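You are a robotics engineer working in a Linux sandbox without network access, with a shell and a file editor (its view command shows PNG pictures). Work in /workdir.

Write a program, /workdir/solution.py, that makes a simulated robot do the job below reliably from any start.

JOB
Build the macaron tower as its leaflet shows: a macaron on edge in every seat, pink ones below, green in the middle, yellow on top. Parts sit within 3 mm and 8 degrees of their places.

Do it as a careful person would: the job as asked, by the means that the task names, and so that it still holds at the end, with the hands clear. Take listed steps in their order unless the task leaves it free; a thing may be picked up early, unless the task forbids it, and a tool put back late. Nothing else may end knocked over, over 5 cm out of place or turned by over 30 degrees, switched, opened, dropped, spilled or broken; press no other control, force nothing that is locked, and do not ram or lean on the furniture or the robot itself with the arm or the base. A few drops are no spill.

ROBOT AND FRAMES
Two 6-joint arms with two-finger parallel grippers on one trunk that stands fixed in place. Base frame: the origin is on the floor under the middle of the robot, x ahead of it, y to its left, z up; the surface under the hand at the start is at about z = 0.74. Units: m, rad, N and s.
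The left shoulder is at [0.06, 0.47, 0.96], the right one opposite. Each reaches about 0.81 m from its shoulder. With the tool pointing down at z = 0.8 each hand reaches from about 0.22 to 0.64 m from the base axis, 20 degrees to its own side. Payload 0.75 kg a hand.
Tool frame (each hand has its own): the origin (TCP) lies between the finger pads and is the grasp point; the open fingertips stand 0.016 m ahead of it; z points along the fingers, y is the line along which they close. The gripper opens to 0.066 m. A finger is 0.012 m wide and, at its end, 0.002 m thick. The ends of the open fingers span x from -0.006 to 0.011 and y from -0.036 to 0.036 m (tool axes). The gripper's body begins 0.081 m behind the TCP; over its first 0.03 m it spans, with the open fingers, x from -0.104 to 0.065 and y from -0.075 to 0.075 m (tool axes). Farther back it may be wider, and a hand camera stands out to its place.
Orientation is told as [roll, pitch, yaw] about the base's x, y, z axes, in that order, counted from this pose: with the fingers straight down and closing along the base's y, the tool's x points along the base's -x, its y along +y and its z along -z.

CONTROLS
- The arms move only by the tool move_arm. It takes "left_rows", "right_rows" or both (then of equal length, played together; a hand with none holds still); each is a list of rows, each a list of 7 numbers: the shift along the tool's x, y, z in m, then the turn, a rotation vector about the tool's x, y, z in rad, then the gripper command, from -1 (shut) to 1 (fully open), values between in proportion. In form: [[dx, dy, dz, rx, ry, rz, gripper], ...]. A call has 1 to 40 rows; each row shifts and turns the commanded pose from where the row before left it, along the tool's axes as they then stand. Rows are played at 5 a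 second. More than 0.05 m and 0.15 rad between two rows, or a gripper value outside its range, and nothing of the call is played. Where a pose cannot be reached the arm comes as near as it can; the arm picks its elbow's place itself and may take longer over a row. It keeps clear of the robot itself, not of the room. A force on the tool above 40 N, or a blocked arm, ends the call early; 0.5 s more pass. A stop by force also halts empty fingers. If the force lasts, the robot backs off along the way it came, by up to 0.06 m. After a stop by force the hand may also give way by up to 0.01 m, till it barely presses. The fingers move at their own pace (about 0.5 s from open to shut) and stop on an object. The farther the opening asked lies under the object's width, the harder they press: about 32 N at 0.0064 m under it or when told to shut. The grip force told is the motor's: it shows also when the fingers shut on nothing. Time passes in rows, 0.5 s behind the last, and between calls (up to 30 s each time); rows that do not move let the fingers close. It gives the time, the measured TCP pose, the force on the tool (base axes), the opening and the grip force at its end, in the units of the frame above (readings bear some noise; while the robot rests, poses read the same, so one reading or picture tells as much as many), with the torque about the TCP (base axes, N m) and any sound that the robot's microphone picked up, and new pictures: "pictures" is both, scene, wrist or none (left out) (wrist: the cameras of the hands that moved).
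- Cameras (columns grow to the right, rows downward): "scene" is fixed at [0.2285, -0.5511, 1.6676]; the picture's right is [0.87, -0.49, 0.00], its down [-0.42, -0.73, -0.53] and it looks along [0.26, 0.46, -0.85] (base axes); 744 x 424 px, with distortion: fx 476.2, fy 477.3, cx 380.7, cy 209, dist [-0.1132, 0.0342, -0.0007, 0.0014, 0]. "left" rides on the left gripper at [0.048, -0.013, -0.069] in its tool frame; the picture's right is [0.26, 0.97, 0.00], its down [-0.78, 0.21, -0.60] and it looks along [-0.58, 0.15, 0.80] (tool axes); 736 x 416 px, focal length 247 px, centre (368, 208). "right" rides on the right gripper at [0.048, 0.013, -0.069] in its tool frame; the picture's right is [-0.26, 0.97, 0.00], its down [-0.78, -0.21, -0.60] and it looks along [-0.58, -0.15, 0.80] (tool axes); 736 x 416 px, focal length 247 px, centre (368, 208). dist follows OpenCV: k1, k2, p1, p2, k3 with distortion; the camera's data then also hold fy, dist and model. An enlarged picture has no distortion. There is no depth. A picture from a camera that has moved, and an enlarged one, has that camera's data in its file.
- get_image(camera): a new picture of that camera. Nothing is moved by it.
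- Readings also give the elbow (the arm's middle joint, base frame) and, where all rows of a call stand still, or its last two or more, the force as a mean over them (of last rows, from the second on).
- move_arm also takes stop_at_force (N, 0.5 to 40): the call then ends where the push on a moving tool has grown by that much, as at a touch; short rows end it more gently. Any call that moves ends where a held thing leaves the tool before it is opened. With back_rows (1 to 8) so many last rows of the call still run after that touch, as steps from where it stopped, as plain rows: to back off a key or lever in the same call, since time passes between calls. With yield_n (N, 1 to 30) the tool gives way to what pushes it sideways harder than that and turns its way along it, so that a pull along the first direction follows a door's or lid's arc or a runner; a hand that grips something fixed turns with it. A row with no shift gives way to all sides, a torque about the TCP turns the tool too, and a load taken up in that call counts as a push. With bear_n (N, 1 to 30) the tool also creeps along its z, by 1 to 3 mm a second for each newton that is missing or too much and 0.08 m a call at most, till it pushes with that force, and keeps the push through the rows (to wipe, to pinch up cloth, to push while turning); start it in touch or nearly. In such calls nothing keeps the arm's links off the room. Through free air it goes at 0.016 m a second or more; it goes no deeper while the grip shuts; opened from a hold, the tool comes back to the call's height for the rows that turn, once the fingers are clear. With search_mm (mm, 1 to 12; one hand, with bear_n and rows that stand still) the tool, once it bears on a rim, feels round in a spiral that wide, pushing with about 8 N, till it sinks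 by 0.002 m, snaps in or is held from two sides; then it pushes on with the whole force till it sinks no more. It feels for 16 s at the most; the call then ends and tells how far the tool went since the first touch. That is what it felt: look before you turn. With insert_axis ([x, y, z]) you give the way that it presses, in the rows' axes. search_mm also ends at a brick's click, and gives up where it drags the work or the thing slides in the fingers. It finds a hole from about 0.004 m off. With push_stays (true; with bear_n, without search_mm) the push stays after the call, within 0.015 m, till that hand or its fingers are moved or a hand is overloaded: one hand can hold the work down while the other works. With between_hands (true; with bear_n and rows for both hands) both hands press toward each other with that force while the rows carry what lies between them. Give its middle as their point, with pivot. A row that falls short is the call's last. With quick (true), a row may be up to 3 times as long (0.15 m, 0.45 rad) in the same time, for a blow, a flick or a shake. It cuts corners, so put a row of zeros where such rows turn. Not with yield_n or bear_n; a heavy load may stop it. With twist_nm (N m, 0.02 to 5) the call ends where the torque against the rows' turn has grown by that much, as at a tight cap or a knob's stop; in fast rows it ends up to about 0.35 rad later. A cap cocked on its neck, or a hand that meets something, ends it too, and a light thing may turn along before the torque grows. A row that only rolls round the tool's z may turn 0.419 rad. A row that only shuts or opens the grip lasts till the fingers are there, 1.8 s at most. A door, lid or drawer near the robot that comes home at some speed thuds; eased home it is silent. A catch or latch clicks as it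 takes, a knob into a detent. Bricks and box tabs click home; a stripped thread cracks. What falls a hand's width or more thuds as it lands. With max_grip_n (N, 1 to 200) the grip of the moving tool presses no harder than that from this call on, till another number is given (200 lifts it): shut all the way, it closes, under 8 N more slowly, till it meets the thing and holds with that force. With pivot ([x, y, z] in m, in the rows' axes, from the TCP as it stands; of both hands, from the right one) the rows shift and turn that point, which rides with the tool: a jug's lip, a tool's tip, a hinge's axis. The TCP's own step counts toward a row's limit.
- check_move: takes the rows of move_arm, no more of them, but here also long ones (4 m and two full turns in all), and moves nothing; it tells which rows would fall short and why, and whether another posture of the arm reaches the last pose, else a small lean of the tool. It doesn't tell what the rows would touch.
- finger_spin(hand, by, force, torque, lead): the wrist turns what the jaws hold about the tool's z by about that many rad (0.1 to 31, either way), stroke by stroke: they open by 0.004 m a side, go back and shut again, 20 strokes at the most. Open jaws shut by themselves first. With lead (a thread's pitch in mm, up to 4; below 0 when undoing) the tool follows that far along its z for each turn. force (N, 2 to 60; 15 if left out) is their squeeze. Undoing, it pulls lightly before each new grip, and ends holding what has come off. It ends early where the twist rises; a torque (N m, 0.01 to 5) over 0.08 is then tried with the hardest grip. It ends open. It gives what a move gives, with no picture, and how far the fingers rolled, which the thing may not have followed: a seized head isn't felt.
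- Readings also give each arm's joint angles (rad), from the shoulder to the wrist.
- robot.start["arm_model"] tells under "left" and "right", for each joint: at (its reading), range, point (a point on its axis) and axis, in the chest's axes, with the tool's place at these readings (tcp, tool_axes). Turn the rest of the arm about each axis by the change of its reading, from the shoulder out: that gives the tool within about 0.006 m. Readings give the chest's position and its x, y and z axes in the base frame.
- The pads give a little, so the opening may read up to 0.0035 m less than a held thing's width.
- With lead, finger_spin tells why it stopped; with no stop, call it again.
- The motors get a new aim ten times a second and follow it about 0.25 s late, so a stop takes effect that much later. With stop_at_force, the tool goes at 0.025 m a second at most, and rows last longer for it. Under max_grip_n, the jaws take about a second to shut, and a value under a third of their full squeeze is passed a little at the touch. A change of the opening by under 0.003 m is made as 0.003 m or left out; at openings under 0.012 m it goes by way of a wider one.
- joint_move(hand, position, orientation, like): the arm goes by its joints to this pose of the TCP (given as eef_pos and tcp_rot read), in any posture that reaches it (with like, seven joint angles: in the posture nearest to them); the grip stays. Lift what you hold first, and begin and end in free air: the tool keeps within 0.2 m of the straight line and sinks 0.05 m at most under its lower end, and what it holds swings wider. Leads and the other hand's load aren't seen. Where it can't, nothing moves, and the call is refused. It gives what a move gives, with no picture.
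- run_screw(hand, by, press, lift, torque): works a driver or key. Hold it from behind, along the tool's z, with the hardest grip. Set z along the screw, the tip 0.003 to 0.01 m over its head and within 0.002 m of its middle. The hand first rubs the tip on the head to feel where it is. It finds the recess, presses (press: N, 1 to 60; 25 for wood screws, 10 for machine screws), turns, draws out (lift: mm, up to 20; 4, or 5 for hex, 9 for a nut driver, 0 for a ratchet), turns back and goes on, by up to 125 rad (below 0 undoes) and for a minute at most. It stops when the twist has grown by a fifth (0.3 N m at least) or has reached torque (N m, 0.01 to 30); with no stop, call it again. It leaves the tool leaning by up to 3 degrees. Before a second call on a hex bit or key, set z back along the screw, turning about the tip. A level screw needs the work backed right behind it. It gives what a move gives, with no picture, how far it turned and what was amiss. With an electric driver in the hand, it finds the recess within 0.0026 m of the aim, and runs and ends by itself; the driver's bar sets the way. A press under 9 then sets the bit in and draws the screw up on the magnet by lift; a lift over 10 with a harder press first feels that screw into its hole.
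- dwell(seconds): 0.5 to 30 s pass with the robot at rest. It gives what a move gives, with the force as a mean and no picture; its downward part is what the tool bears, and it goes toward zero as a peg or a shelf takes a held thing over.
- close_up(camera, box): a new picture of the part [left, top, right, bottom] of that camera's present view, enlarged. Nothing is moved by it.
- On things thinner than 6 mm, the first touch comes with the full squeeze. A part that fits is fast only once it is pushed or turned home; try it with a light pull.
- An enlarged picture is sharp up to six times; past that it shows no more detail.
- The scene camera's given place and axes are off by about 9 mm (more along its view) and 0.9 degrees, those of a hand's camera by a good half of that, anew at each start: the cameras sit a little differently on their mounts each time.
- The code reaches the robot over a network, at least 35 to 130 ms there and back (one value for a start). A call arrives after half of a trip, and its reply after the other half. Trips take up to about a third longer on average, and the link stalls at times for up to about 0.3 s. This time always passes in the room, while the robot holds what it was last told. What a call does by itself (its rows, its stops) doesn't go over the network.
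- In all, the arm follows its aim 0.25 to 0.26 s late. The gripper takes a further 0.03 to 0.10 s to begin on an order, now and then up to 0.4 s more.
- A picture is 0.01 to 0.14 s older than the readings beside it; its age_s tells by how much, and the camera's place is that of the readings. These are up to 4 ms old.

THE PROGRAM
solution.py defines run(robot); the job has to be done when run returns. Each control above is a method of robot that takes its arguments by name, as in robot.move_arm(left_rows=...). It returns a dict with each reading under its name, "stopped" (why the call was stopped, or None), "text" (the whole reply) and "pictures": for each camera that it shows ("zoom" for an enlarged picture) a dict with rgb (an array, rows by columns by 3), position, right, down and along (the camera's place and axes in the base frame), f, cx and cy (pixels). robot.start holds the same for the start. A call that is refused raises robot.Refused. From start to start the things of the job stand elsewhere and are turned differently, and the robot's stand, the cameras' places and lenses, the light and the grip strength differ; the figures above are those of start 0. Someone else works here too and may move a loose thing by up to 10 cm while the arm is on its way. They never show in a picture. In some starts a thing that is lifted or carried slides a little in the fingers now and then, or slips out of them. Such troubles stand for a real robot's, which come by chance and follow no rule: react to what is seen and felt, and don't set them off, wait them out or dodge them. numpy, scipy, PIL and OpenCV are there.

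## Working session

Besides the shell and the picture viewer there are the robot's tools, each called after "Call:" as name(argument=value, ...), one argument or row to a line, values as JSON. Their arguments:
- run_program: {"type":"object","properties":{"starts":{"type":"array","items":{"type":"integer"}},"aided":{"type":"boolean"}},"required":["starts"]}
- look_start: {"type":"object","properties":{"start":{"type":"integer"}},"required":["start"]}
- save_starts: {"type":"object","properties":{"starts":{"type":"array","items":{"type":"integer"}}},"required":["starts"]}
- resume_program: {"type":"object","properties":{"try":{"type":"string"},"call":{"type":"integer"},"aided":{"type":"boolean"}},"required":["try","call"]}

Start 0 reads:
clock: 0.0
left_eef_pos: [0.3496, 0.0494, 1.0327]
left_tcp_rot: [0.021, 0.014, -0.004]
left_force: [-1.2, 0.4, -0.6]
left_ft_torque: [-0.05, -0.01, -0.01]
left_opening: 0.0659
left_gripper_force: 0.1
left_joint angles: [0.967, 0.618, 0.0, 0.744, 0.002, 1.806, 0.963]
left_elbow: [0.186, 0.2869, 1.1702]
right_eef_pos: [0.3748, -0.3058, 1.0312]
right_tcp_rot: [-0.011, 0.019, 0.002]
right_force: [-0.5, -0.4, -0.4]
right_ft_torque: [-0.01, -0.01, 0.03]
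right_opening: 0.0659
right_gripper_force: 0.1
right_joint angles: [0.48, 0.003, 0.0, 1.663, 0.0, 1.496, 0.478]
right_elbow: [0.1139, -0.4421, 1.2601]
chest position: [-0.0001, -0.0002, 0.9601]
chest axes: [[1.0, 0.0, 0.0], [0.0, 1.0, 0.0], [0.0, 0.0, 1.0]]
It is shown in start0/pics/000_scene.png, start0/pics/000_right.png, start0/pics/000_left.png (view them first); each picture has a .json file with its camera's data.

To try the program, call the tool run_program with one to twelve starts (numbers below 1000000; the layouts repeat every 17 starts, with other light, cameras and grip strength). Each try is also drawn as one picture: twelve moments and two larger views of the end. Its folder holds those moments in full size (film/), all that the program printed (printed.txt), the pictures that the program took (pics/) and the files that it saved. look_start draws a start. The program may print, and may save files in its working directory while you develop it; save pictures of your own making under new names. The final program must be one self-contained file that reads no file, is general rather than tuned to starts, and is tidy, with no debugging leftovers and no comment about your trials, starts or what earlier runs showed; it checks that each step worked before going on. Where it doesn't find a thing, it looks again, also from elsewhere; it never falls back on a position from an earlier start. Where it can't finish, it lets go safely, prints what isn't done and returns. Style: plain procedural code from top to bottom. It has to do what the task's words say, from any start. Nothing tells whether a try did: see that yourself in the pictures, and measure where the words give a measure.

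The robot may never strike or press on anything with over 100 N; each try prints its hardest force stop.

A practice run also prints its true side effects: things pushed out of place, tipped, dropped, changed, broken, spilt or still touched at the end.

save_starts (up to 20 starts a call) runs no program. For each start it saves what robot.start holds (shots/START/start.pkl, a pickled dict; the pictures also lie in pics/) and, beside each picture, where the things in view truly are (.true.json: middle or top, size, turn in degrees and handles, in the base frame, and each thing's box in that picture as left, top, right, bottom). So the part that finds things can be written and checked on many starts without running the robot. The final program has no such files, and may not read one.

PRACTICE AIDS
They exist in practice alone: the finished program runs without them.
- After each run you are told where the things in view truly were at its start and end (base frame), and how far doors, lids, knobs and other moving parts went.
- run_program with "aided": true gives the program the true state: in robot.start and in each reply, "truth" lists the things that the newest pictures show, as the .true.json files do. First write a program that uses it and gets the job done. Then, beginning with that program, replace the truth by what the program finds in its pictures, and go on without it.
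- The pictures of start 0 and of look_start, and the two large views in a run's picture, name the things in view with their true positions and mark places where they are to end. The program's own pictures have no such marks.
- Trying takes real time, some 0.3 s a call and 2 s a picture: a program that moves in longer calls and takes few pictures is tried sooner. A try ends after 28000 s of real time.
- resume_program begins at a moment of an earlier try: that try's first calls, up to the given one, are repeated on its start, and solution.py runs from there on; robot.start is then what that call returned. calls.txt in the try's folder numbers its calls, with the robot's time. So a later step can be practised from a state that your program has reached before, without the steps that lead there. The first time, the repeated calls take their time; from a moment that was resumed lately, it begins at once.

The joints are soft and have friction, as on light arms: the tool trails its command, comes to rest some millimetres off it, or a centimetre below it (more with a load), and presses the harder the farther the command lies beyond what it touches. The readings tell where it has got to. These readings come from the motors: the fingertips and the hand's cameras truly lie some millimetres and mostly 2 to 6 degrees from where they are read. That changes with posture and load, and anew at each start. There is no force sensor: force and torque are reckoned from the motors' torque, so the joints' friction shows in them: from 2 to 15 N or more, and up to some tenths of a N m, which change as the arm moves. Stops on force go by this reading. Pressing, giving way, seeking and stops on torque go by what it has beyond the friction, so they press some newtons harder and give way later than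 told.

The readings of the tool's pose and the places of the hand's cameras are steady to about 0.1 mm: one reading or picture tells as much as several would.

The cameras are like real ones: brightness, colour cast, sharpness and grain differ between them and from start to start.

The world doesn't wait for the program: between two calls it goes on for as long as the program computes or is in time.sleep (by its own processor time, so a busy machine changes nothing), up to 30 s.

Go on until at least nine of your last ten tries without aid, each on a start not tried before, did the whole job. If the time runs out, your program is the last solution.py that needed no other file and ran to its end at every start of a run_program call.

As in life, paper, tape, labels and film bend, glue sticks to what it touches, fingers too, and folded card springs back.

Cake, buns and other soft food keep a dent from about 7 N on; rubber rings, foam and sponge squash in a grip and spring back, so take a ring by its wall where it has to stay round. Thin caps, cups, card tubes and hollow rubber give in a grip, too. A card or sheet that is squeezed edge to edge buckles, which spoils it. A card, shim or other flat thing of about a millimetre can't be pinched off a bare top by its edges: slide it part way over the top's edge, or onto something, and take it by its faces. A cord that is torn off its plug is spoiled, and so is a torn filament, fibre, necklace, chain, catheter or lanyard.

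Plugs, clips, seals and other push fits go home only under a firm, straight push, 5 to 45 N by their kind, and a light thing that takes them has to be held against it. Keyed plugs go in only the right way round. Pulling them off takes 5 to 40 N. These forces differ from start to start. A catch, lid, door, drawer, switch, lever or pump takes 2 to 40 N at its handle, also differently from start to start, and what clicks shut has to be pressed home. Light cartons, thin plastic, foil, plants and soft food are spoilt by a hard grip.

```bash
cd /workdir; ls -laR . | head -50; cat start0/pics/*.json; nproc; free -g; python3 -c "import cv2, scipy, numpy; print(cv2.__version__, scipy.__version__, numpy.__version__)"
```

```text
.:
total 16
drwxr-xr-x  4 agent agent 4096 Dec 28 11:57 .
drwxr-xr-x 22 root  root  4096 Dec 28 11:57 ..
drwxr-xr-x  2 agent agent 4096 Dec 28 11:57 pics
drwxr-xr-x  3 agent agent 4096 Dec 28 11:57 start0

./pics:
total 8
drwxr-xr-x 2 agent agent 4096 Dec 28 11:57 .
drwxr-xr-x 4 agent agent 4096 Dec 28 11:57 ..

./start0:
total 12
drwxr-xr-x 3 agent agent 4096 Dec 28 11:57 .
drwxr-xr-x 4 agent agent 4096 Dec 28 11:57 ..
drwxr-xr-x 2 agent agent 4096 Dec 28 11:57 pics

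./start0/pics:
total 1420
drwxr-xr-x 2 agent agent   4096 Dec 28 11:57 .
drwxr-xr-x 3 agent agent   4096 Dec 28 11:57 ..
-rw-r--r-- 1 agent agent    195 Jan  1  1970 000_left.json
-rw-r--r-- 1 agent agent 495783 Jan  1  1970 000_left.png
-rw-r--r-- 1 agent agent    199 Jan  1  1970 000_right.json
-rw-r--r-- 1 agent agent 451028 Jan  1  1970 000_right.png
-rw-r--r-- 1 agent agent    278 Jan  1  1970 000_scene.json
-rw-r--r-- 1 agent agent 477559 Jan  1  1970 000_scene.png
{"position": [0.3037, 0.0357, 1.102], "right": [-0.253, 0.9671, 0.0245], "down": [0.785, 0.1904, 0.5894], "along": [0.5653, 0.1684, -0.8075], "f": 247.3, "cx": 368.0, "cy": 208.0, "age_s": 0.039}{"position": [0.329, -0.294, 1.1015], "right": [0.2537, 0.9672, -0.0133], "down": [0.7872, -0.1985, 0.5839], "along": [0.5621, -0.1586, -0.8117], "f": 247.3, "cx": 368.0, "cy": 208.0, "age_s": 0.053}{"position": [0.2285, -0.5511, 1.6676], "right": [0.8689, -0.4949, 0.0], "down": [-0.4184, -0.7346, -0.5341], "along": [0.2643, 0.4641, -0.8454], "f": 476.2, "cx": 380.7, "cy": 209.0, "fy": 477.3, "dist": [-0.1132, 0.0342, -0.0007, 0.0014, 0], "model": "radial", "age_s": 0.104}2
               total        used        free      shared  buff/cache   available
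Mem:               3           0           3           0           0           3
Swap:              0           0           0
4.12.0 1.16.1 2.3.5
```

View /workdir/start0/pics/000_scene.png

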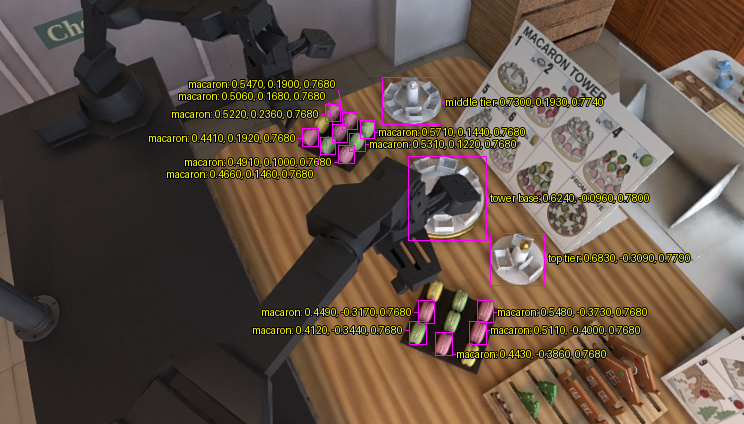

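View /workdir/start0/pics/000_right.png

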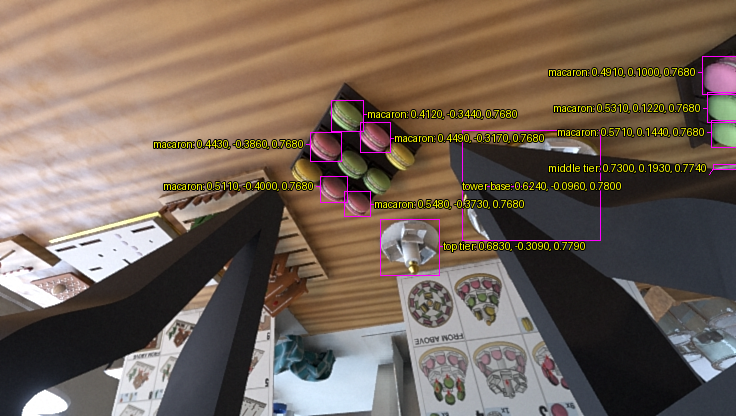

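View /workdir/start0/pics/000_left.png

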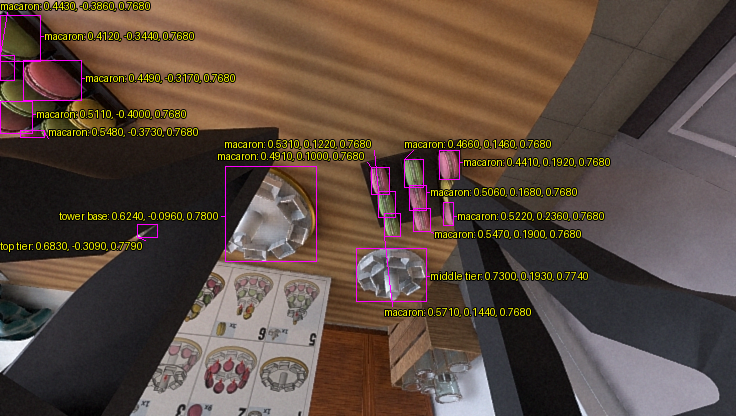

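Call:
save_starts(
  starts=[0,1,2,3,4,5,6,7,8,9,10,11,12,13,14,15,16],
)

```text
shots/0: start.pkl, pics/000_scene.true.json, pics/000_right.true.json, pics/000_left.true.json
shots/1: start.pkl, pics/000_scene.true.json, pics/000_right.true.json, pics/000_left.true.json
shots/2: start.pkl, pics/000_scene.true.json, pics/000_right.true.json, pics/000_left.true.json
shots/3: start.pkl, pics/000_scene.true.json, pics/000_right.true.json, pics/000_left.true.json
shots/4: start.pkl, pics/000_scene.true.json, pics/000_right.true.json, pics/000_left.true.json
shots/5: start.pkl, pics/000_scene.true.json, pics/000_right.true.json, pics/000_left.true.json
shots/6: start.pkl, pics/000_scene.true.json, pics/000_right.true.json, pics/000_left.true.json
shots/7: start.pkl, pics/000_scene.true.json, pics/000_right.true.json, pics/000_left.true.json
shots/8: start.pkl, pics/000_scene.true.json, pics/000_right.true.json, pics/000_left.true.json
shots/9: start.pkl, pics/000_scene.true.json, pics/000_right.true.json, pics/000_left.true.json
shots/10: start.pkl, pics/000_scene.true.json, pics/000_right.true.json, pics/000_left.true.json
shots/11: start.pkl, pics/000_scene.true.json, pics/000_right.true.json, pics/000_left.true.json
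shots/12: start.pkl, pics/000_scene.true.json, pics/000_right.true.json, pics/000_left.true.json
shots/13: start.pkl, pics/000_scene.true.json, pics/000_right.true.json, pics/000_left.true.json
shots/14: start.pkl, pics/000_scene.true.json, pics/000_right.true.json, pics/000_left.true.json
shots/15: start.pkl, pics/000_scene.true.json, pics/000_right.true.json, pics/000_left.true.json
shots/16: start.pkl, pics/000_scene.true.json, pics/000_right.true.json, pics/000_left.true.json
```

Call:
look_start(
  start=1,
)

```text
clock: 0.0
left_eef_pos: [0.3483, 0.0525, 0.9886]
left_tcp_rot: [0.021, 0.016, -0.005]
left_force: [0.9, -0.3, -0.4]
left_ft_torque: [-0.01, 0.02, 0.01]
left_opening: 0.0659
left_gripper_force: 0.0
left_joint angles: [0.965, 0.572, 0.0, 0.972, 0.002, 1.623, 0.96]
left_elbow: [0.1812, 0.295, 1.1799]
right_eef_pos: [0.3508, -0.2268, 1.0569]
right_tcp_rot: [-0.013, 0.016, 0.002]
right_force: [0.8, -0.2, 0.5]
right_ft_torque: [-0.02, 0.0, 0.04]
right_opening: 0.0659
right_gripper_force: 0.1
right_joint angles: [0.696, 0.079, 0.0, 1.485, 0.002, 1.599, 0.693]
right_elbow: [0.124, -0.4168, 1.2541]
chest position: [-0.0002, 0.0001, 0.96]
chest axes: [[1.0, 0.0, 0.0], [0.0, 1.0, 0.0], [0.0, 0.0, 1.0]]
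pictures: runs/002_start1/pics/000_scene.png, runs/002_start1/pics/000_right.png, runs/002_start1/pics/000_left.png
```

```bash
cd /workdir; ls -R shots/0 runs; cat shots/0/pics/000_scene.true.json; echo; python3 -c "
import pickle
d=pickle.load(open('shots/0/start.pkl','rb'))
for k,v in d.items():
    if k=='pictures':
        for c,p in v.items(): print(c,{a:(b.shape if a=='rgb' else b) for a,b in p.items()})
    else: print(k,':',repr(v))
"
```

```text
runs:
002_start1

runs/002_start1:
pics

runs/002_start1/pics:
000_left.json
000_left.png
000_right.json
000_right.png
000_scene.json
000_scene.png

shots/0:
pics
start.pkl

shots/0/pics:
000_left.json
000_left.png
000_left.true.json
000_right.json
000_right.png
000_right.true.json
000_scene.json
000_scene.png
000_scene.true.json
{"time_s": 0.0, "things": [{"name": "tower base", "centre": [0.624, -0.096, 0.78], "size": [0.214, 0.214, 0.08], "yaw": 93.0, "tilt": 0, "foot_top_z": [0.74, 0.82], "box": [408, 156, 486, 240]}, {"name": "middle tier", "centre": [0.73, 0.193, 0.774], "size": [0.156, 0.156, 0.068], "yaw": -57.0, "tilt": 0, "foot_top_z": [0.74, 0.808], "box": [382, 77, 441, 124]}, {"name": "top tier", "centre": [0.683, -0.309, 0.779], "size": [0.114, 0.114, 0.078], "yaw": -111.0, "tilt": 0, "foot_top_z": [0.74, 0.818], "box": [490, 233, 544, 285]}, {"name": "macaron", "centre": [0.441, 0.192, 0.768], "size": [0.041, 0.041, 0.023], "yaw": -152.0, "tilt": 90, "foot_top_z": [0.747, 0.788], "box": [302, 128, 318, 146]}, {"name": "macaron", "centre": [0.491, 0.1, 0.768], "size": [0.041, 0.041, 0.023], "yaw": -152.0, "tilt": 90, "foot_top_z": [0.747, 0.788], "box": [338, 145, 354, 163]}, {"name": "macaron", "centre": [0.506, 0.168, 0.768], "size": [0.041, 0.041, 0.023], "yaw": -152.0, "tilt": 90, "foot_top_z": [0.747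, 0.788], "box": [332, 124, 347, 142]}, {"name": "macaron", "centre": [0.522, 0.236, 0.768], "size": [0.041, 0.041, 0.023], "yaw": -151.0, "tilt": 90, "foot_top_z": [0.747, 0.788], "box": [325, 104, 340, 121]}, {"name": "macaron", "centre": [0.547, 0.19, 0.768], "size": [0.041, 0.041, 0.023], "yaw": -151.0, "tilt": 90, "foot_top_z": [0.747, 0.788], "box": [342, 112, 357, 129]}, {"name": "macaron", "centre": [0.443, -0.386, 0.768], "size": [0.041, 0.041, 0.023], "yaw": -143.0, "tilt": 90, "foot_top_z": [0.747, 0.788], "box": [435, 332, 452, 355]}, {"name": "macaron", "centre": [0.449, -0.317, 0.768], "size": [0.041, 0.041, 0.023], "yaw": -143.0, "tilt": 90, "foot_top_z": [0.747, 0.788], "box": [418, 300, 434, 323]}, {"name": "macaron", "centre": [0.511, -0.4, 0.768], "size": [0.041, 0.041, 0.023], "yaw": -143.0, "tilt": 90, "foot_top_z": [0.747, 0.788], "box": [469, 321, 486, 344]}, {"name": "macaron", "centre": [0.548, -0.373, 0.768], "size": [0.041, 0.041, 0.023], "yaw": -143.0, "tilt": 90, "foot_top_z": [0.747, 0.788], "box": [477, 300, 493, 322]}, {"name": "macaron", "centre": [0.466, 0.146, 0.768], "size": [0.041, 0.041, 0.023], "yaw": -152.0, "tilt": 90, "foot_top_z": [0.747, 0.788], "box": [320, 137, 335, 154]}, {"name": "macaron", "centre": [0.531, 0.122, 0.768], "size": [0.041, 0.041, 0.023], "yaw": -152.0, "tilt": 90, "foot_top_z": [0.747, 0.788], "box": [349, 133, 365, 151]}, {"name": "macaron", "centre": [0.571, 0.144, 0.768], "size": [0.041, 0.041, 0.023], "yaw": -152.0, "tilt": 90, "foot_top_z": [0.747, 0.788], "box": [360, 120, 374, 138]}, {"name": "macaron", "centre": [0.412, -0.344, 0.768], "size": [0.041, 0.041, 0.023], "yaw": -143.0, "tilt": 90, "foot_top_z": [0.747, 0.788], "box": [409, 321, 426, 344]}]}
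stopped : None
text : 'clock: 0.0\nleft_eef_pos: [0.3496, 0.0494, 1.0327]\nleft_tcp_rot: [0.021, 0.014, -0.004]\nleft_force: [-1.2, 0.4, -0.6]\nleft_ft_torque: [-0.05, -0.01, -0.01]\nleft_opening: 0.0659\nleft_gripper_force: 0.1\nleft_joint angles: [0.967, 0.618, 0.0, 0.744, 0.002, 1.806, 0.963]\nleft_elbow: [0.186, 0.2869, 1.1702]\nright_eef_pos: [0.3748, -0.3058, 1.0312]\nright_tcp_rot: [-0.011, 0.019, 0.002]\nright_force: [-0.5, -0.4, -0.4]\nright_ft_torque: [-0.01, -0.01, 0.03]\nright_opening: 0.0659\nright_gripper_force: 0.1\nright_joint angles: [0.48, 0.003, 0.0, 1.663, 0.0, 1.496, 0.478]\nright_elbow: [0.1139, -0.4421, 1.2601]\nchest position: [-0.0001, -0.0002, 0.9601]\nchest axes: [[1.0, 0.0, 0.0], [0.0, 1.0, 0.0], [0.0, 0.0, 1.0]]'
clock : 0.0
left_eef_pos : [0.3496, 0.0494, 1.0327]
left_tcp_rot : [0.021, 0.014, -0.004]
left_force : [-1.2, 0.4, -0.6]
left_ft_torque : [-0.05, -0.01, -0.01]
left_opening : 0.0659
left_gripper_force : 0.1
left_joint angles : [0.967, 0.618, 0.0, 0.744, 0.002, 1.806, 0.963]
left_elbow : [0.186, 0.2869, 1.1702]
right_eef_pos : [0.3748, -0.3058, 1.0312]
right_tcp_rot : [-0.011, 0.019, 0.002]
right_force : [-0.5, -0.4, -0.4]
right_ft_torque : [-0.01, -0.01, 0.03]
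right_opening : 0.0659
right_gripper_force : 0.1
right_joint angles : [0.48, 0.003, 0.0, 1.663, 0.0, 1.496, 0.478]
right_elbow : [0.1139, -0.4421, 1.2601]
chest position : [-0.0001, -0.0002, 0.9601]
chest axes : [[1.0, 0.0, 0.0], [0.0, 1.0, 0.0], [0.0, 0.0, 1.0]]
scene {'position': array([ 0.2285, -0.5511,  1.6676]), 'right': array([ 0.8689, -0.4949,  0.    ]), 'down': array([-0.4184, -0.7346, -0.5341]), 'along': array([ 0.2643,  0.4641, -0.8454]), 'f': 476.2, 'cx': 380.7, 'cy': 209.0, 'fy': 477.3, 'dist': array([-0.1132,  0.0342, -0.0007,  0.0014,  0.    ]), 'model': 'radial', 'age_s': 0.104, 'rgb': (424, 744, 3)}
right {'position': array([ 0.329 , -0.294 ,  1.1015]), 'right': array([ 0.2537,  0.9672, -0.0133]), 'down': array([ 0.7872, -0.1985,  0.5839]), 'along': array([ 0.5621, -0.1586, -0.8117]), 'f': 247.3, 'cx': 368.0, 'cy': 208.0, 'age_s': 0.053, 'rgb': (416, 736, 3)}
left {'position': array([0.3037, 0.0357, 1.102 ]), 'right': array([-0.253 ,  0.9671,  0.0245]), 'down': array([0.785 , 0.1904, 0.5894]), 'along': array([ 0.5653,  0.1684, -0.8075]), 'f': 247.3, 'cx': 368.0, 'cy': 208.0, 'age_s': 0.039, 'rgb': (416, 736, 3)}
arm_model : {'left': {'at': [0.96726, 0.61802, 0.0, 0.74281, 0.00105, 1.80642, 0.96325], 'range': [[-3.05433, 3.05433], [-1.81514, 1.22173], [0.0, 0.0], [0.03491, 3.10669], [-3.05433, 3.05433], [-1.8326, 2.19911], [-3.05433, 3.05433]], 'point': [[0.06, 0.47, -0.0481], [0.06, 0.47, 0.0], [0.06, 0.47, 0.0], [0.1862, 0.2869, 0.21], [0.2972, 0.1258, 0.2517], [0.3527, 0.0453, 0.2725], [0.3511, 0.0475, 0.1678]], 'axis': [[0.0, 0.0, -1.0], [0.8234, 0.5675, 0.0], [0.0, 0.0, 0.0], [0.8234, 0.5675, 0.0], [-0.5551, 0.8053, -0.2084], [0.8235, 0.5673, -0.0011], [0.0155, -0.0205, 0.9997]], 'slides': [False, False, False, False, False, False, False], 'tcp': [0.3497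, 0.0494, 0.0728], 'tool_axes': [[-0.9999, 0.0033, 0.0148], [0.0037, 0.9998, 0.0205], [-0.0147, 0.0205, -0.9997]]}, 'right': {'at': [0.48049, 0.00367, 0.0, 1.6633, 0.0, 1.49627, 0.47822], 'range': [[-3.05433, 3.05433], [-1.81514, 1.22173], [0.0, 0.0], [0.03491, 3.10669], [-3.05433, 3.05433], [-1.8326, 2.19911], [-3.05433, 3.05433]], 'point': [[0.06, -0.47, -0.048], [0.06, -0.47, 0.0], [0.06, -0.47, 0.0], [0.1138, -0.442, 0.2998], [0.2903, -0.3499, 0.2806], [0.3786, -0.3039, 0.271], [0.3766, -0.305, 0.1663]], 'axis': [[0.0, 0.0, 1.0], [-0.4622, 0.8868, 0.0], [0.0, 0.0, 0.0], [-0.4622, 0.8868, 0.0], [0.8827, 0.4601, -0.096], [-0.4622, 0.8868, 0.0001], [-0.0192, -0.01, -0.9998]], 'slides': [False, False, False, False, False, False, False], 'tcp': [0.3748, -0.3059, 0.0713], 'tool_axes': [[-0.9998, -0.0014, 0.0184], [-0.0016, 1.0, -0.0099], [-0.0184, -0.0099, -0.9998]]}}
```

View /workdir/runs/002_start1/pics/000_scene.png

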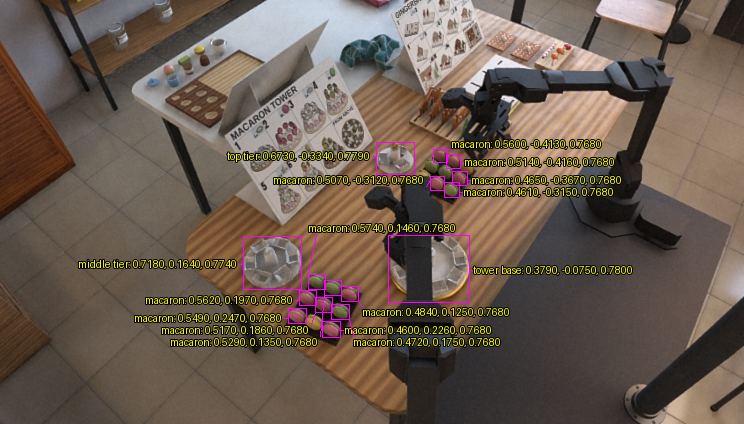

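```bash
cd /workdir; mkdir -p dev; cat > dev/mont.py <<'E'
import sys,cv2,numpy as np
def mont(files,out,cols=2,scale=1.0):
    ims=[cv2.imread(f) if isinstance(f,str) else f for f in files]
    h=max(i.shape[0] for i in ims); w=max(i.shape[1] for i in ims)
    rows=(len(ims)+cols-1)//cols
    M=np.zeros((rows*h,cols*w,3),np.uint8)
    for k,i in enumerate(ims):
        M[k//cols*h:k//cols*h+i.shape[0],k%cols*w:k%cols*w+i.shape[1]]=i
    if scale!=1: M=cv2.resize(M,None,fx=scale,fy=scale,interpolation=cv2.INTER_AREA if scale<1 else cv2.INTER_CUBIC)
    cv2.imwrite(out,M)
if __name__=='__main__':
    mont(sys.argv[4:],sys.argv[1],int(sys.argv[2]),float(sys.argv[3]))
E
python3 dev/mont.py dev/m1.jpg 2 1 shots/{2,3,4,5,6,7}/pics/000_scene.png
python3 - <<'E'
import json,pickle,numpy as np
for s in range(17):
    d=pickle.load(open(f'shots/{s}/start.pkl','rb'))
    T={}
    ms={}
    for c in ['scene','left','right']:
        for t in json.load(open(f'shots/{s}/pics/000_{c}.true.json'))['things']:
            if t['name']=='macaron': ms[tuple(t['centre'])]=t
            else: T[t['name']]=t
    print(s,'cam',d['pictures']['scene']['position'],d['pictures']['scene']['rgb'].shape,d['pictures']['scene']['f'],d['pictures']['left']['f'],d['pictures']['left']['rgb'].shape, d['left_eef_pos'],d['right_eef_pos'])
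    for n,t in T.items(): print('   ',n,t['centre'],t['size'],t['yaw'])
    m=np.array(list(ms))
    for sg in (1,-1):
        k=[x for x in ms if (x[1]+0.09)*sg>0]
        print('    tray',len(k),np.mean(k,0).round(3),ms[k[0]]['yaw'],ms[k[0]]['size'])
E
```

```text
0 cam [ 0.2285 -0.5511  1.6676] (424, 744, 3) 476.2 247.3 (416, 736, 3) [0.3496, 0.0494, 1.0327] [0.3748, -0.3058, 1.0312]
    tower base [0.624, -0.096, 0.78] [0.214, 0.214, 0.08] 93.0
    middle tier [0.73, 0.193, 0.774] [0.156, 0.156, 0.068] -57.0
    top tier [0.683, -0.309, 0.779] [0.114, 0.114, 0.078] -111.0
    tray 8 [0.509 0.162 0.768] -152.0 [0.041, 0.041, 0.023]
    tray 5 [ 0.473 -0.364  0.768] -143.0 [0.041, 0.041, 0.023]
1 cam [0.0329 0.612  1.9289] (424, 744, 3) 527.3 247.3 (416, 736, 3) [0.3483, 0.0525, 0.9886] [0.3508, -0.2268, 1.0569]
    tower base [0.379, -0.075, 0.78] [0.214, 0.214, 0.08] 71.0
    middle tier [0.718, 0.164, 0.774] [0.156, 0.156, 0.068] -72.0
    top tier [0.673, -0.334, 0.779] [0.114, 0.114, 0.078] -107.0
    tray 8 [0.518 0.18  0.768] -166.0 [0.041, 0.041, 0.023]
    tray 5 [ 0.501 -0.365  0.768] -176.0 [0.041, 0.041, 0.023]
2 cam [-0.0476 -1.3181  1.8701] (424, 744, 3) 527.3 247.3 (416, 736, 3) [0.3337, 0.1163, 0.987] [0.3131, -0.1647, 1.0574]
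    tower base [0.364, -0.013, 0.78] [0.214, 0.214, 0.08] -103.0
    middle tier [0.694, 0.295, 0.774] [0.156, 0.156, 0.068] 144.0
    top tier [0.637, -0.168, 0.779] [0.114, 0.114, 0.078] -116.0
    tray 8 [0.43  0.235 0.768] -178.0 [0.041, 0.041, 0.023]
    tray 5 [ 0.449 -0.274  0.768] 168.0 [0.041, 0.041, 0.023]
3 cam [0.2583 0.743  1.4503] (424, 744, 3) 527.3 247.3 (416, 736, 3) [0.327, 0.1336, 1.0132] [0.3825, -0.1655, 0.9543]
    tower base [0.512, -0.006, 0.78] [0.214, 0.214, 0.08] -116.0
    middle tier [0.744, 0.269, 0.774] [0.156, 0.156, 0.068] -1.0
    top tier [0.647, -0.24, 0.779] [0.114, 0.114, 0.078] -102.0
    tray 8 [0.463 0.251 0.768] 175.0 [0.041, 0.041, 0.023]
    tray 5 [ 0.472 -0.274  0.768] 170.0 [0.041, 0.041, 0.023]
4 cam [ 0.0781 -1.0527  1.5515] (424, 744, 3) 527.3 247.3 (416, 736, 3) [0.275, 0.0919, 1.0728] [0.3135, -0.1647, 1.0842]
    tower base [0.535, 0.028, 0.78] [0.214, 0.214, 0.08] 102.0
    middle tier [0.739, 0.259, 0.774] [0.156, 0.156, 0.068] 90.0
    top tier [0.616, -0.228, 0.779] [0.114, 0.114, 0.078] -131.0
    tray 8 [0.418 0.264 0.768] 169.0 [0.041, 0.041, 0.023]
    tray 5 [ 0.428 -0.267  0.768] -170.0 [0.041, 0.041, 0.023]
5 cam [ 0.0914 -0.9819  1.5948] (424, 744, 3) 527.3 247.3 (416, 736, 3) [0.3786, 0.1759, 0.9758] [0.2644, -0.117, 1.0803]
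    tower base [0.422, 0.065, 0.78] [0.214, 0.214, 0.08] 63.0
    middle tier [0.758, 0.362, 0.774] [0.156, 0.156, 0.068] -45.0
    top tier [0.661, -0.202, 0.779] [0.114, 0.114, 0.078] 88.0
    tray 8 [0.535 0.34  0.768] 176.0 [0.041, 0.041, 0.023]
    tray 5 [ 0.5   -0.236  0.768] 175.0 [0.041, 0.041, 0.023]
6 cam [ 0.1292 -0.7714  1.9189] (424, 744, 3) 527.3 247.3 (416, 736, 3) [0.3405, 0.0951, 1.0129] [0.3705, -0.1914, 0.9768]
    tower base [0.556, -0.035, 0.78] [0.214, 0.214, 0.08] 112.0
    middle tier [0.775, 0.236, 0.774] [0.156, 0.156, 0.068] -98.0
    top tier [0.684, -0.322, 0.779] [0.114, 0.114, 0.078] 69.0
    tray 8 [0.5   0.231 0.768] 180.0 [0.041, 0.041, 0.023]
    tray 5 [ 0.441 -0.301  0.768] 158.0 [0.041, 0.041, 0.023]
7 cam [0.0439 0.3856 1.61  ] (424, 744, 3) 517.5 247.3 (416, 736, 3) [0.3455, 0.0724, 1.0066] [0.3365, -0.2482, 1.0414]
    tower base [0.414, -0.11, 0.78] [0.214, 0.214, 0.08] 168.0
    middle tier [0.699, 0.169, 0.774] [0.156, 0.156, 0.068] -66.0
    top tier [0.68, -0.373, 0.779] [0.114, 0.114, 0.078] 78.0
    tray 8 [0.507 0.168 0.768] 179.0 [0.041, 0.041, 0.023]
    tray 5 [ 0.434 -0.343  0.768] -176.0 [0.041, 0.041, 0.023]
8 cam [-0.1325  0.7586  2.3063] (424, 744, 3) 527.3 247.3 (416, 736, 3) [0.3504, 0.04, 0.9907] [0.4111, -0.2615, 0.9872]
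    tower base [0.371, -0.058, 0.78] [0.214, 0.214, 0.08] -94.0
    middle tier [0.707, 0.233, 0.774] [0.156, 0.156, 0.068] -84.0
    top tier [0.613, -0.268, 0.779] [0.114, 0.114, 0.078] -127.0
    tray 8 [0.427 0.22  0.768] 162.0 [0.041, 0.041, 0.023]
    tray 5 [ 0.392 -0.314  0.768] -149.0 [0.041, 0.041, 0.023]
9 cam [0.1333 0.7362 1.5608] (424, 744, 3) 527.3 247.3 (416, 736, 3) [0.3741, 0.1864, 1.0054] [0.2727, -0.0945, 1.0665]
    tower base [0.606, 0.098, 0.78] [0.214, 0.214, 0.08] 168.0
    middle tier [0.758, 0.41, 0.774] [0.156, 0.156, 0.068] -95.0
    top tier [0.663, -0.217, 0.779] [0.114, 0.114, 0.078] -7.0
    tray 9 [0.514 0.281 0.768] -178.0 [0.041, 0.041, 0.023]
    tray 3 [ 0.423 -0.176  0.768] 176.0 [0.041, 0.041, 0.023]
10 cam [ 0.3056 -0.6412  1.4524] (424, 744, 3) 511.7 247.3 (416, 736, 3) [0.351, 0.2269, 1.0598] [0.2783, -0.077, 1.0685]
    tower base [0.477, 0.12, 0.78] [0.214, 0.214, 0.08] 102.0
    middle tier [0.794, 0.4, 0.774] [0.156, 0.156, 0.068] 94.0
    top tier [0.653, -0.143, 0.779] [0.114, 0.114, 0.078] -88.0
    tray 8 [0.463 0.36  0.768] -159.0 [0.041, 0.041, 0.023]
    tray 5 [ 0.451 -0.159  0.768] -171.0 [0.041, 0.041, 0.023]
11 cam [ 0.2533 -0.4898  1.6567] (424, 744, 3) 499.1 247.3 (416, 736, 3) [0.2796, 0.0745, 1.078] [0.3833, -0.1621, 0.9802]
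    tower base [0.505, 0.0, 0.78] [0.214, 0.214, 0.08] 168.0
    middle tier [0.746, 0.31, 0.774] [0.156, 0.156, 0.068] -175.0
    top tier [0.691, -0.218, 0.779] [0.114, 0.114, 0.078] -93.0
    tray 8 [0.502 0.267 0.768] -179.0 [0.041, 0.041, 0.023]
    tray 5 [ 0.525 -0.261  0.768] -175.0 [0.041, 0.041, 0.023]
12 cam [ 0.0437 -0.4337  1.6053] (424, 744, 3) 527.3 247.3 (416, 736, 3) [0.3587, 0.2139, 0.9762] [0.3229, -0.1423, 0.9906]
    tower base [0.42, 0.065, 0.78] [0.214, 0.214, 0.08] 20.0
    middle tier [0.689, 0.325, 0.774] [0.156, 0.156, 0.068] 126.0
    top tier [0.618, -0.205, 0.779] [0.114, 0.114, 0.078] -117.0
    tray 8 [0.429 0.32  0.768] -180.0 [0.041, 0.041, 0.023]
    tray 5 [ 0.44  -0.198  0.768] 178.0 [0.041, 0.041, 0.023]
13 cam [0.1228 1.0742 1.5829] (424, 744, 3) 527.3 247.3 (416, 736, 3) [0.3278, 0.1337, 1.0278] [0.3741, -0.1846, 0.9826]
    tower base [0.569, 0.046, 0.78] [0.214, 0.214, 0.08] 4.0
    middle tier [0.695, 0.317, 0.774] [0.156, 0.156, 0.068] -88.0
    top tier [0.678, -0.155, 0.779] [0.114, 0.114, 0.078] -93.0
    tray 8 [0.482 0.311 0.768] 171.0 [0.041, 0.041, 0.023]
    tray 5 [ 0.519 -0.214  0.768] -179.0 [0.041, 0.041, 0.023]
14 cam [0.1043 1.1456 1.6004] (424, 744, 3) 527.3 247.3 (416, 736, 3) [0.3757, 0.2568, 1.0642] [0.3483, -0.0479, 1.0079]
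    tower base [0.513, 0.128, 0.78] [0.214, 0.214, 0.08] -105.0
    middle tier [0.727, 0.387, 0.774] [0.156, 0.156, 0.068] 101.0
    top tier [0.613, -0.158, 0.779] [0.114, 0.114, 0.078] 1.0
    tray 10 [0.471 0.285 0.768] 172.0 [0.041, 0.041, 0.023]
    tray 3 [ 0.463 -0.163  0.768] -173.0 [0.041, 0.041, 0.023]
15 cam [ 0.3024 -0.534   1.6746] (424, 744, 3) 514.5 247.3 (416, 736, 3) [0.3281, 0.1307, 1.0189] [0.3191, -0.151, 1.0066]
    tower base [0.498, 0.001, 0.78] [0.214, 0.214, 0.08] -79.0
    middle tier [0.625, 0.284, 0.774] [0.156, 0.156, 0.068] 35.0
    top tier [0.637, -0.263, 0.779] [0.114, 0.114, 0.078] 15.0
    tray 8 [0.405 0.264 0.768] 158.0 [0.041, 0.041, 0.023]
    tray 5 [ 0.46  -0.247  0.768] 169.0 [0.041, 0.041, 0.023]
16 cam [-0.1254  0.9314  2.3114] (424, 744, 3) 527.3 247.3 (416, 736, 3) [0.3266, 0.1347, 1.0011] [0.3347, -0.1113, 0.9855]
    tower base [0.57, 0.062, 0.78] [0.214, 0.214, 0.08] -16.0
    middle tier [0.687, 0.359, 0.774] [0.156, 0.156, 0.068] 126.0
    top tier [0.624, -0.223, 0.779] [0.114, 0.114, 0.078] -109.0
    tray 8 [0.42  0.313 0.768] 160.0 [0.041, 0.041, 0.023]
    tray 5 [ 0.446 -0.23   0.768] -179.0 [0.041, 0.041, 0.023]
```

View /workdir/dev/m1.jpg

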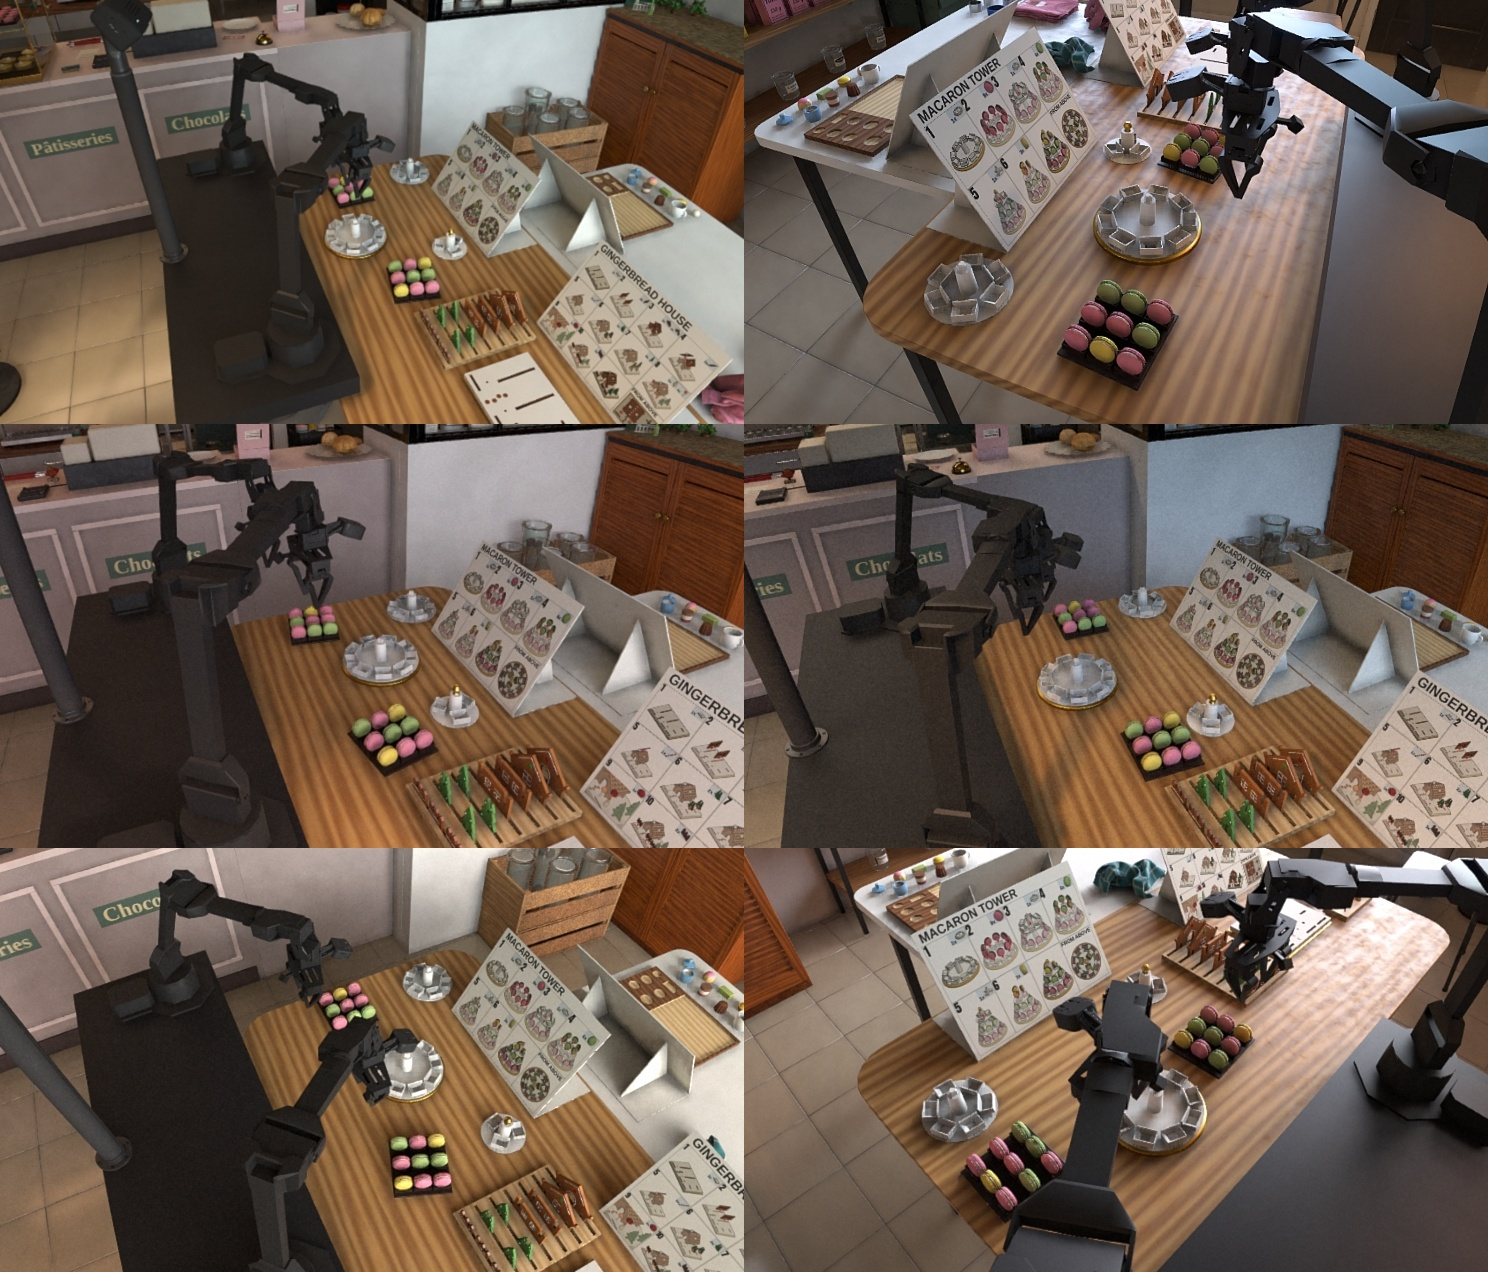

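```bash
cd /workdir; cat > solution.py <<'E'
def run(robot):
    for box in ([160,20,380,260],[170,60,290,160],[260,40,370,140],[190,140,310,250],[280,100,380,200],[340,175,470,270],[170,245,280,330],[350,115,420,170],[300,270,440,395]):
        r=robot.close_up(camera='scene',box=box)
        p=r['pictures']['zoom']
        print({k:(v.shape if k=='rgb' else v) for k,v in p.items()})
    print(r.keys())
    print(r['text'])
    print(robot.start['truth'])
    print([a for a in dir(robot) if not a.startswith('_')])
E
```

```text
(no output)
```

Call:
run_program(
  starts=[3],
  aided=true,
)

```text
start 3: the program ran to its end; ended at 1 s after 9 calls; force stops 0; side effects: none; picture: runs/003_start3/film.png
truly, at the start (base frame, m): tower base middle [0.512, -0.006, 0.78], turned -116.0 degrees; middle tier middle [0.744, 0.269, 0.774], turned -1.0 degrees; top tier middle [0.647, -0.24, 0.779], turned -102.0 degrees; macaron middle [0.422, 0.313, 0.768], turned 175.0 degrees; macaron middle [0.413, 0.21, 0.768], turned 175.0 degrees; macaron middle [0.463, 0.257, 0.768], turned 175.0 degrees; macaron middle [0.514, 0.305, 0.768], turned 175.0 degrees; macaron middle [0.509, 0.253, 0.768], turned 175.0 degrees; macaron middle [0.435, -0.268, 0.768], turned 170.0 degrees; macaron middle [0.49, -0.225, 0.768], turned 170.0 degrees; macaron middle [0.472, -0.327, 0.768], turned 170.0 degrees; macaron middle [0.517, -0.335, 0.768], turned 170.0 degrees; macaron middle [0.418, 0.262, 0.768], turned 175.0 degrees; macaron middle [0.459, 0.206, 0.768], turned 175.0 degrees; macaron middle [0.504, 0.201, 0.768], turned 175.0 degrees; macaron middle [0.445, -0.217, 0.768], turned 170.0 degrees
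truly, at the end (base frame, m): tower base middle [0.512, -0.006, 0.78], turned -116.0 degrees; middle tier middle [0.744, 0.269, 0.774], turned -1.0 degrees; top tier middle [0.647, -0.24, 0.779], turned -102.0 degrees; macaron middle [0.422, 0.313, 0.768], turned 175.0 degrees; macaron middle [0.413, 0.21, 0.768], turned 175.0 degrees; macaron middle [0.463, 0.257, 0.768], turned 175.0 degrees; macaron middle [0.514, 0.305, 0.768], turned 175.0 degrees; macaron middle [0.509, 0.253, 0.768], turned 175.0 degrees; macaron middle [0.435, -0.268, 0.768], turned 170.0 degrees; macaron middle [0.49, -0.225, 0.768], turned 170.0 degrees; macaron middle [0.472, -0.327, 0.768], turned 170.0 degrees; macaron middle [0.517, -0.335, 0.768], turned 170.0 degrees; macaron middle [0.418, 0.262, 0.768], turned 175.0 degrees; macaron middle [0.459, 0.206, 0.768], turned 175.0 degrees; macaron middle [0.504, 0.201, 0.768], turned 175.0 degrees; macaron middle [0.445, -0.217, 0.768], turned 170.0 degrees
44.1, 'cx': 408.5, 'cy': -201.7, 'age_s': 0.082, 'rgb': (423, 744, 3)}
dict_keys(['stopped', 'text', '3.31 times; it has an f, cx and cy of its own', 'truth', 'pictures'])
3.31 times; it has an f, cx and cy of its own
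[{'name': 'tower base', 'centre': [0.512, -0.006, 0.78], 'size': [0.214, 0.214, 0.08], 'yaw': -116.0, 'tilt': 0, 'foot_top_z': [0.74, 0.82]}, {'name': 'middle tier', 'centre': [0.744, 0.269, 0.774], 'size': [0.156, 0.156, 0.068], 'yaw': -1.0, 'tilt': 0, 'foot_top_z': [0.74, 0.808]}, {'name': 'top tier', 'centre': [0.647, -0.24, 0.779], 'size': [0.114, 0.114, 0.078], 'yaw': -102.0, 'tilt': 0, 'foot_top_z': [0.74, 0.818]}, {'name': 'macaron', 'centre': [0.422, 0.313, 0.768], 'size': [0.041, 0.041, 0.023], 'yaw': 175.0, 'tilt': 90, 'foot_top_z': [0.747, 0.788]}, {'name': 'macaron', 'centre': [0.413, 0.21, 0.768], 'size': [0.041, 0.041, 0.023], 'yaw': 175.0, 'tilt': 90, 'foot_top_z': [0.747, 0.788]}, {'name': 'macaron', 'centre': [0.463, 0.257, 0.768], 'size': [0.041, 0.041, 0.023], 'yaw': 175.0, 'tilt': 90, 'foot_top_z': [0.747, 0.788]}, {'name': 'macaron', 'centre': [0.514, 0.305, 0.768], 'size': [0.041, 0.041, 0.023], 'yaw': 175.0, 'tilt': 90, 'foot_top_z': [0.747, 0.788]}, {'name': 'macaron', 'centre': [0.509, 0.253, 0.768], 'size': [0.041, 0.041, 0.023], 'yaw': 175.0, 'tilt': 90, 'foot_top_z': [0.747, 0.788]}, {'name': 'macaron', 'centre': [0.435, -0.268, 0.768], 'size': [0.041, 0.041, 0.023], 'yaw': 170.0, 'tilt': 90, 'foot_top_z': [0.747, 0.788]}, {'name': 'macaron', 'centre': [0.49, -0.225, 0.768], 'size': [0.041, 0.041, 0.023], 'yaw': 170.0, 'tilt': 90, 'foot_top_z': [0.747, 0.788]}, {'name': 'macaron', 'centre': [0.472, -0.327, 0.768], 'size': [0.041, 0.041, 0.023], 'yaw': 170.0, 'tilt': 90, 'foot_top_z': [0.747, 0.788]}, {'name': 'macaron', 'centre': [0.517, -0.335, 0.768], 'size': [0.041, 0.041, 0.023], 'yaw': 170.0, 'tilt': 90, 'foot_top_z': [0.747, 0.788]}, {'name': 'macaron', 'centre': [0.418, 0.262, 0.768], 'size': [0.041, 0.041, 0.023], 'yaw': 175.0, 'tilt':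 90, 'foot_top_z': [0.747, 0.788]}, {'name': 'macaron', 'centre': [0.459, 0.206, 0.768], 'size': [0.041, 0.041, 0.023], 'yaw': 175.0, 'tilt': 90, 'foot_top_z': [0.747, 0.788]}, {'name': 'macaron', 'centre': [0.504, 0.201, 0.768], 'size': [0.041, 0.041, 0.023], 'yaw': 175.0, 'tilt': 90, 'foot_top_z': [0.747, 0.788]}, {'name': 'macaron', 'centre': [0.445, -0.217, 0.768], 'size': [0.041, 0.041, 0.023], 'yaw': 170.0, 'tilt': 90, 'foot_top_z': [0.747, 0.788]}]
['Refused', 'start']
```

```bash
cd /workdir; ls -R runs/003_start3; cat runs/003_start3/calls.txt; head -c 2500 runs/003_start3/printed.txt; python3 dev/mont.py dev/m1.jpg 2 1 $(ls runs/003_start3/pics/*zoom*.png | head -5)
```

```text
runs/003_start3:
calls.txt
film
film.png
pics
printed.txt
solution.py

runs/003_start3/film:
00_0s.png
01_0s.png
02_0s.png
03_0s.png
04_0s.png
05_0s.png
06_1s.png
07_1s.png
08_1s.png
09_1s.png
10_1s.png
11_1s.png

runs/003_start3/pics:
000_left.json
000_left.png
000_right.json
000_right.png
000_scene.json
000_scene.png
001_zoom.json
001_zoom.png
002_zoom.json
002_zoom.png
003_zoom.json
003_zoom.png
004_zoom.json
004_zoom.png
005_zoom.json
005_zoom.png
006_zoom.json
006_zoom.png
007_zoom.json
007_zoom.png
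008_zoom.json
008_zoom.png
009_zoom.json
009_zoom.png
1 0.1 s close_up
2 0.1 s close_up
3 0.2 s close_up
4 0.3 s close_up
5 0.3 s close_up
6 0.4 s close_up
7 0.5 s close_up
8 0.5 s close_up
9 0.6 s close_up
{'position': array([0.2583, 0.743 , 1.4503]), 'right': array([-0.9287, -0.3709,  0.    ]), 'down': array([-0.2394,  0.5993, -0.7639]), 'along': array([ 0.2834, -0.7094, -0.6453]), 'f': 903.4, 'cx': 568.3, 'cy': 334.1, 'age_s': 0.097, 'rgb': (423, 744, 3)}
{'position': array([0.2583, 0.743 , 1.4503]), 'right': array([-0.9287, -0.3709,  0.    ]), 'down': array([-0.2394,  0.5993, -0.7639]), 'along': array([ 0.2834, -0.7094, -0.6453]), 'f': 2154.7, 'cx': 1001.1, 'cy': 624.0, 'age_s': 0.09, 'rgb': (423, 744, 3)}
{'position': array([0.2583, 0.743 , 1.4503]), 'right': array([-0.9287, -0.3709,  0.    ]), 'down': array([-0.2394,  0.5993, -0.7639]), 'along': array([ 0.2834, -0.7094, -0.6453]), 'f': 2177.1, 'cx': 647.9, 'cy': 708.1, 'age_s': 0.083, 'rgb': (423, 744, 3)}
{'position': array([0.2583, 0.743 , 1.4503]), 'right': array([-0.9287, -0.3709,  0.    ]), 'down': array([-0.2394,  0.5993, -0.7639]), 'along': array([ 0.2834, -0.7094, -0.6453]), 'f': 1999.0, 'cx': 874.3, 'cy': 265.2, 'age_s': 0.086, 'rgb': (423, 744, 3)}
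{'position': array([0.2583, 0.743 , 1.4503]), 'right': array([-0.9287, -0.3709,  0.    ]), 'down': array([-0.2394,  0.5993, -0.7639]), 'along': array([ 0.2834, -0.7094, -0.6453]), 'f': 2215.4, 'cx': 586.9, 'cy': 460.8, 'age_s': 0.079, 'rgb': (423, 744, 3)}
{'position': array([0.2583, 0.743 , 1.4503]), 'right': array([-0.9287, -0.3709,  0.    ]), 'down': array([-0.2394,  0.5993, -0.7639]), 'along': array([ 0.2834, -0.7094, -0.6453]), 'f': 2345.5, 'cx': 263.2, 'cy': 151.4, 'age_s': 0.083, 'rgb': (423, 744, 3)}
{'position': array([0.2583, 0.743 , 1.4503]), 'right': array([-0.9287, -0.3709,  0.    ]), 'down': array([-0.2394,  0.5993, -0.7639]), 'along': array([ 0.2834, -0.7094, -0.6453]), 'f': 2542.2, 'cx': 1137.5, 'cy': -174.2, 'age_s': 0.086, 'rgb': (423, 744, 3)}
{'position': array([0.2583, 0.743 , 1.4503]), 'right': array([-0.9287, -0.3709,  0.    ]), 'down': array([-0.2394,  0.5993, -0.7639]), 'along': array([ 0.2834, -0.7094, -0.6453]), 'f': 4046.2, 'cx': 339.3, 'cy': 722.0, 'age_s': 0.079, 'rgb': (423, 744, 3)}
{'position': array([0.2583, 0.743 , 1.4503]), 'right': array([-0.9287, -0.3709,  0.    ]), 'down': array([-0.2394,  0.5993, -0.7639]), 'along': array([ 0.2834, -0.7094, -0.6453]), 'f': 1744.1, 'cx': 408.5, 'cy': -201.7, 'age_s': 0.082, 'rgb': (423, 744, 3)}
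dict_keys(['stopped', 'text', '3.31 times; it has an f, cx and cy of its own', 'truth', 'pictures'])
3.31 times; it has an f, cx and cy of its own
[{'name': 'tower base', 'centre': [0.5
```

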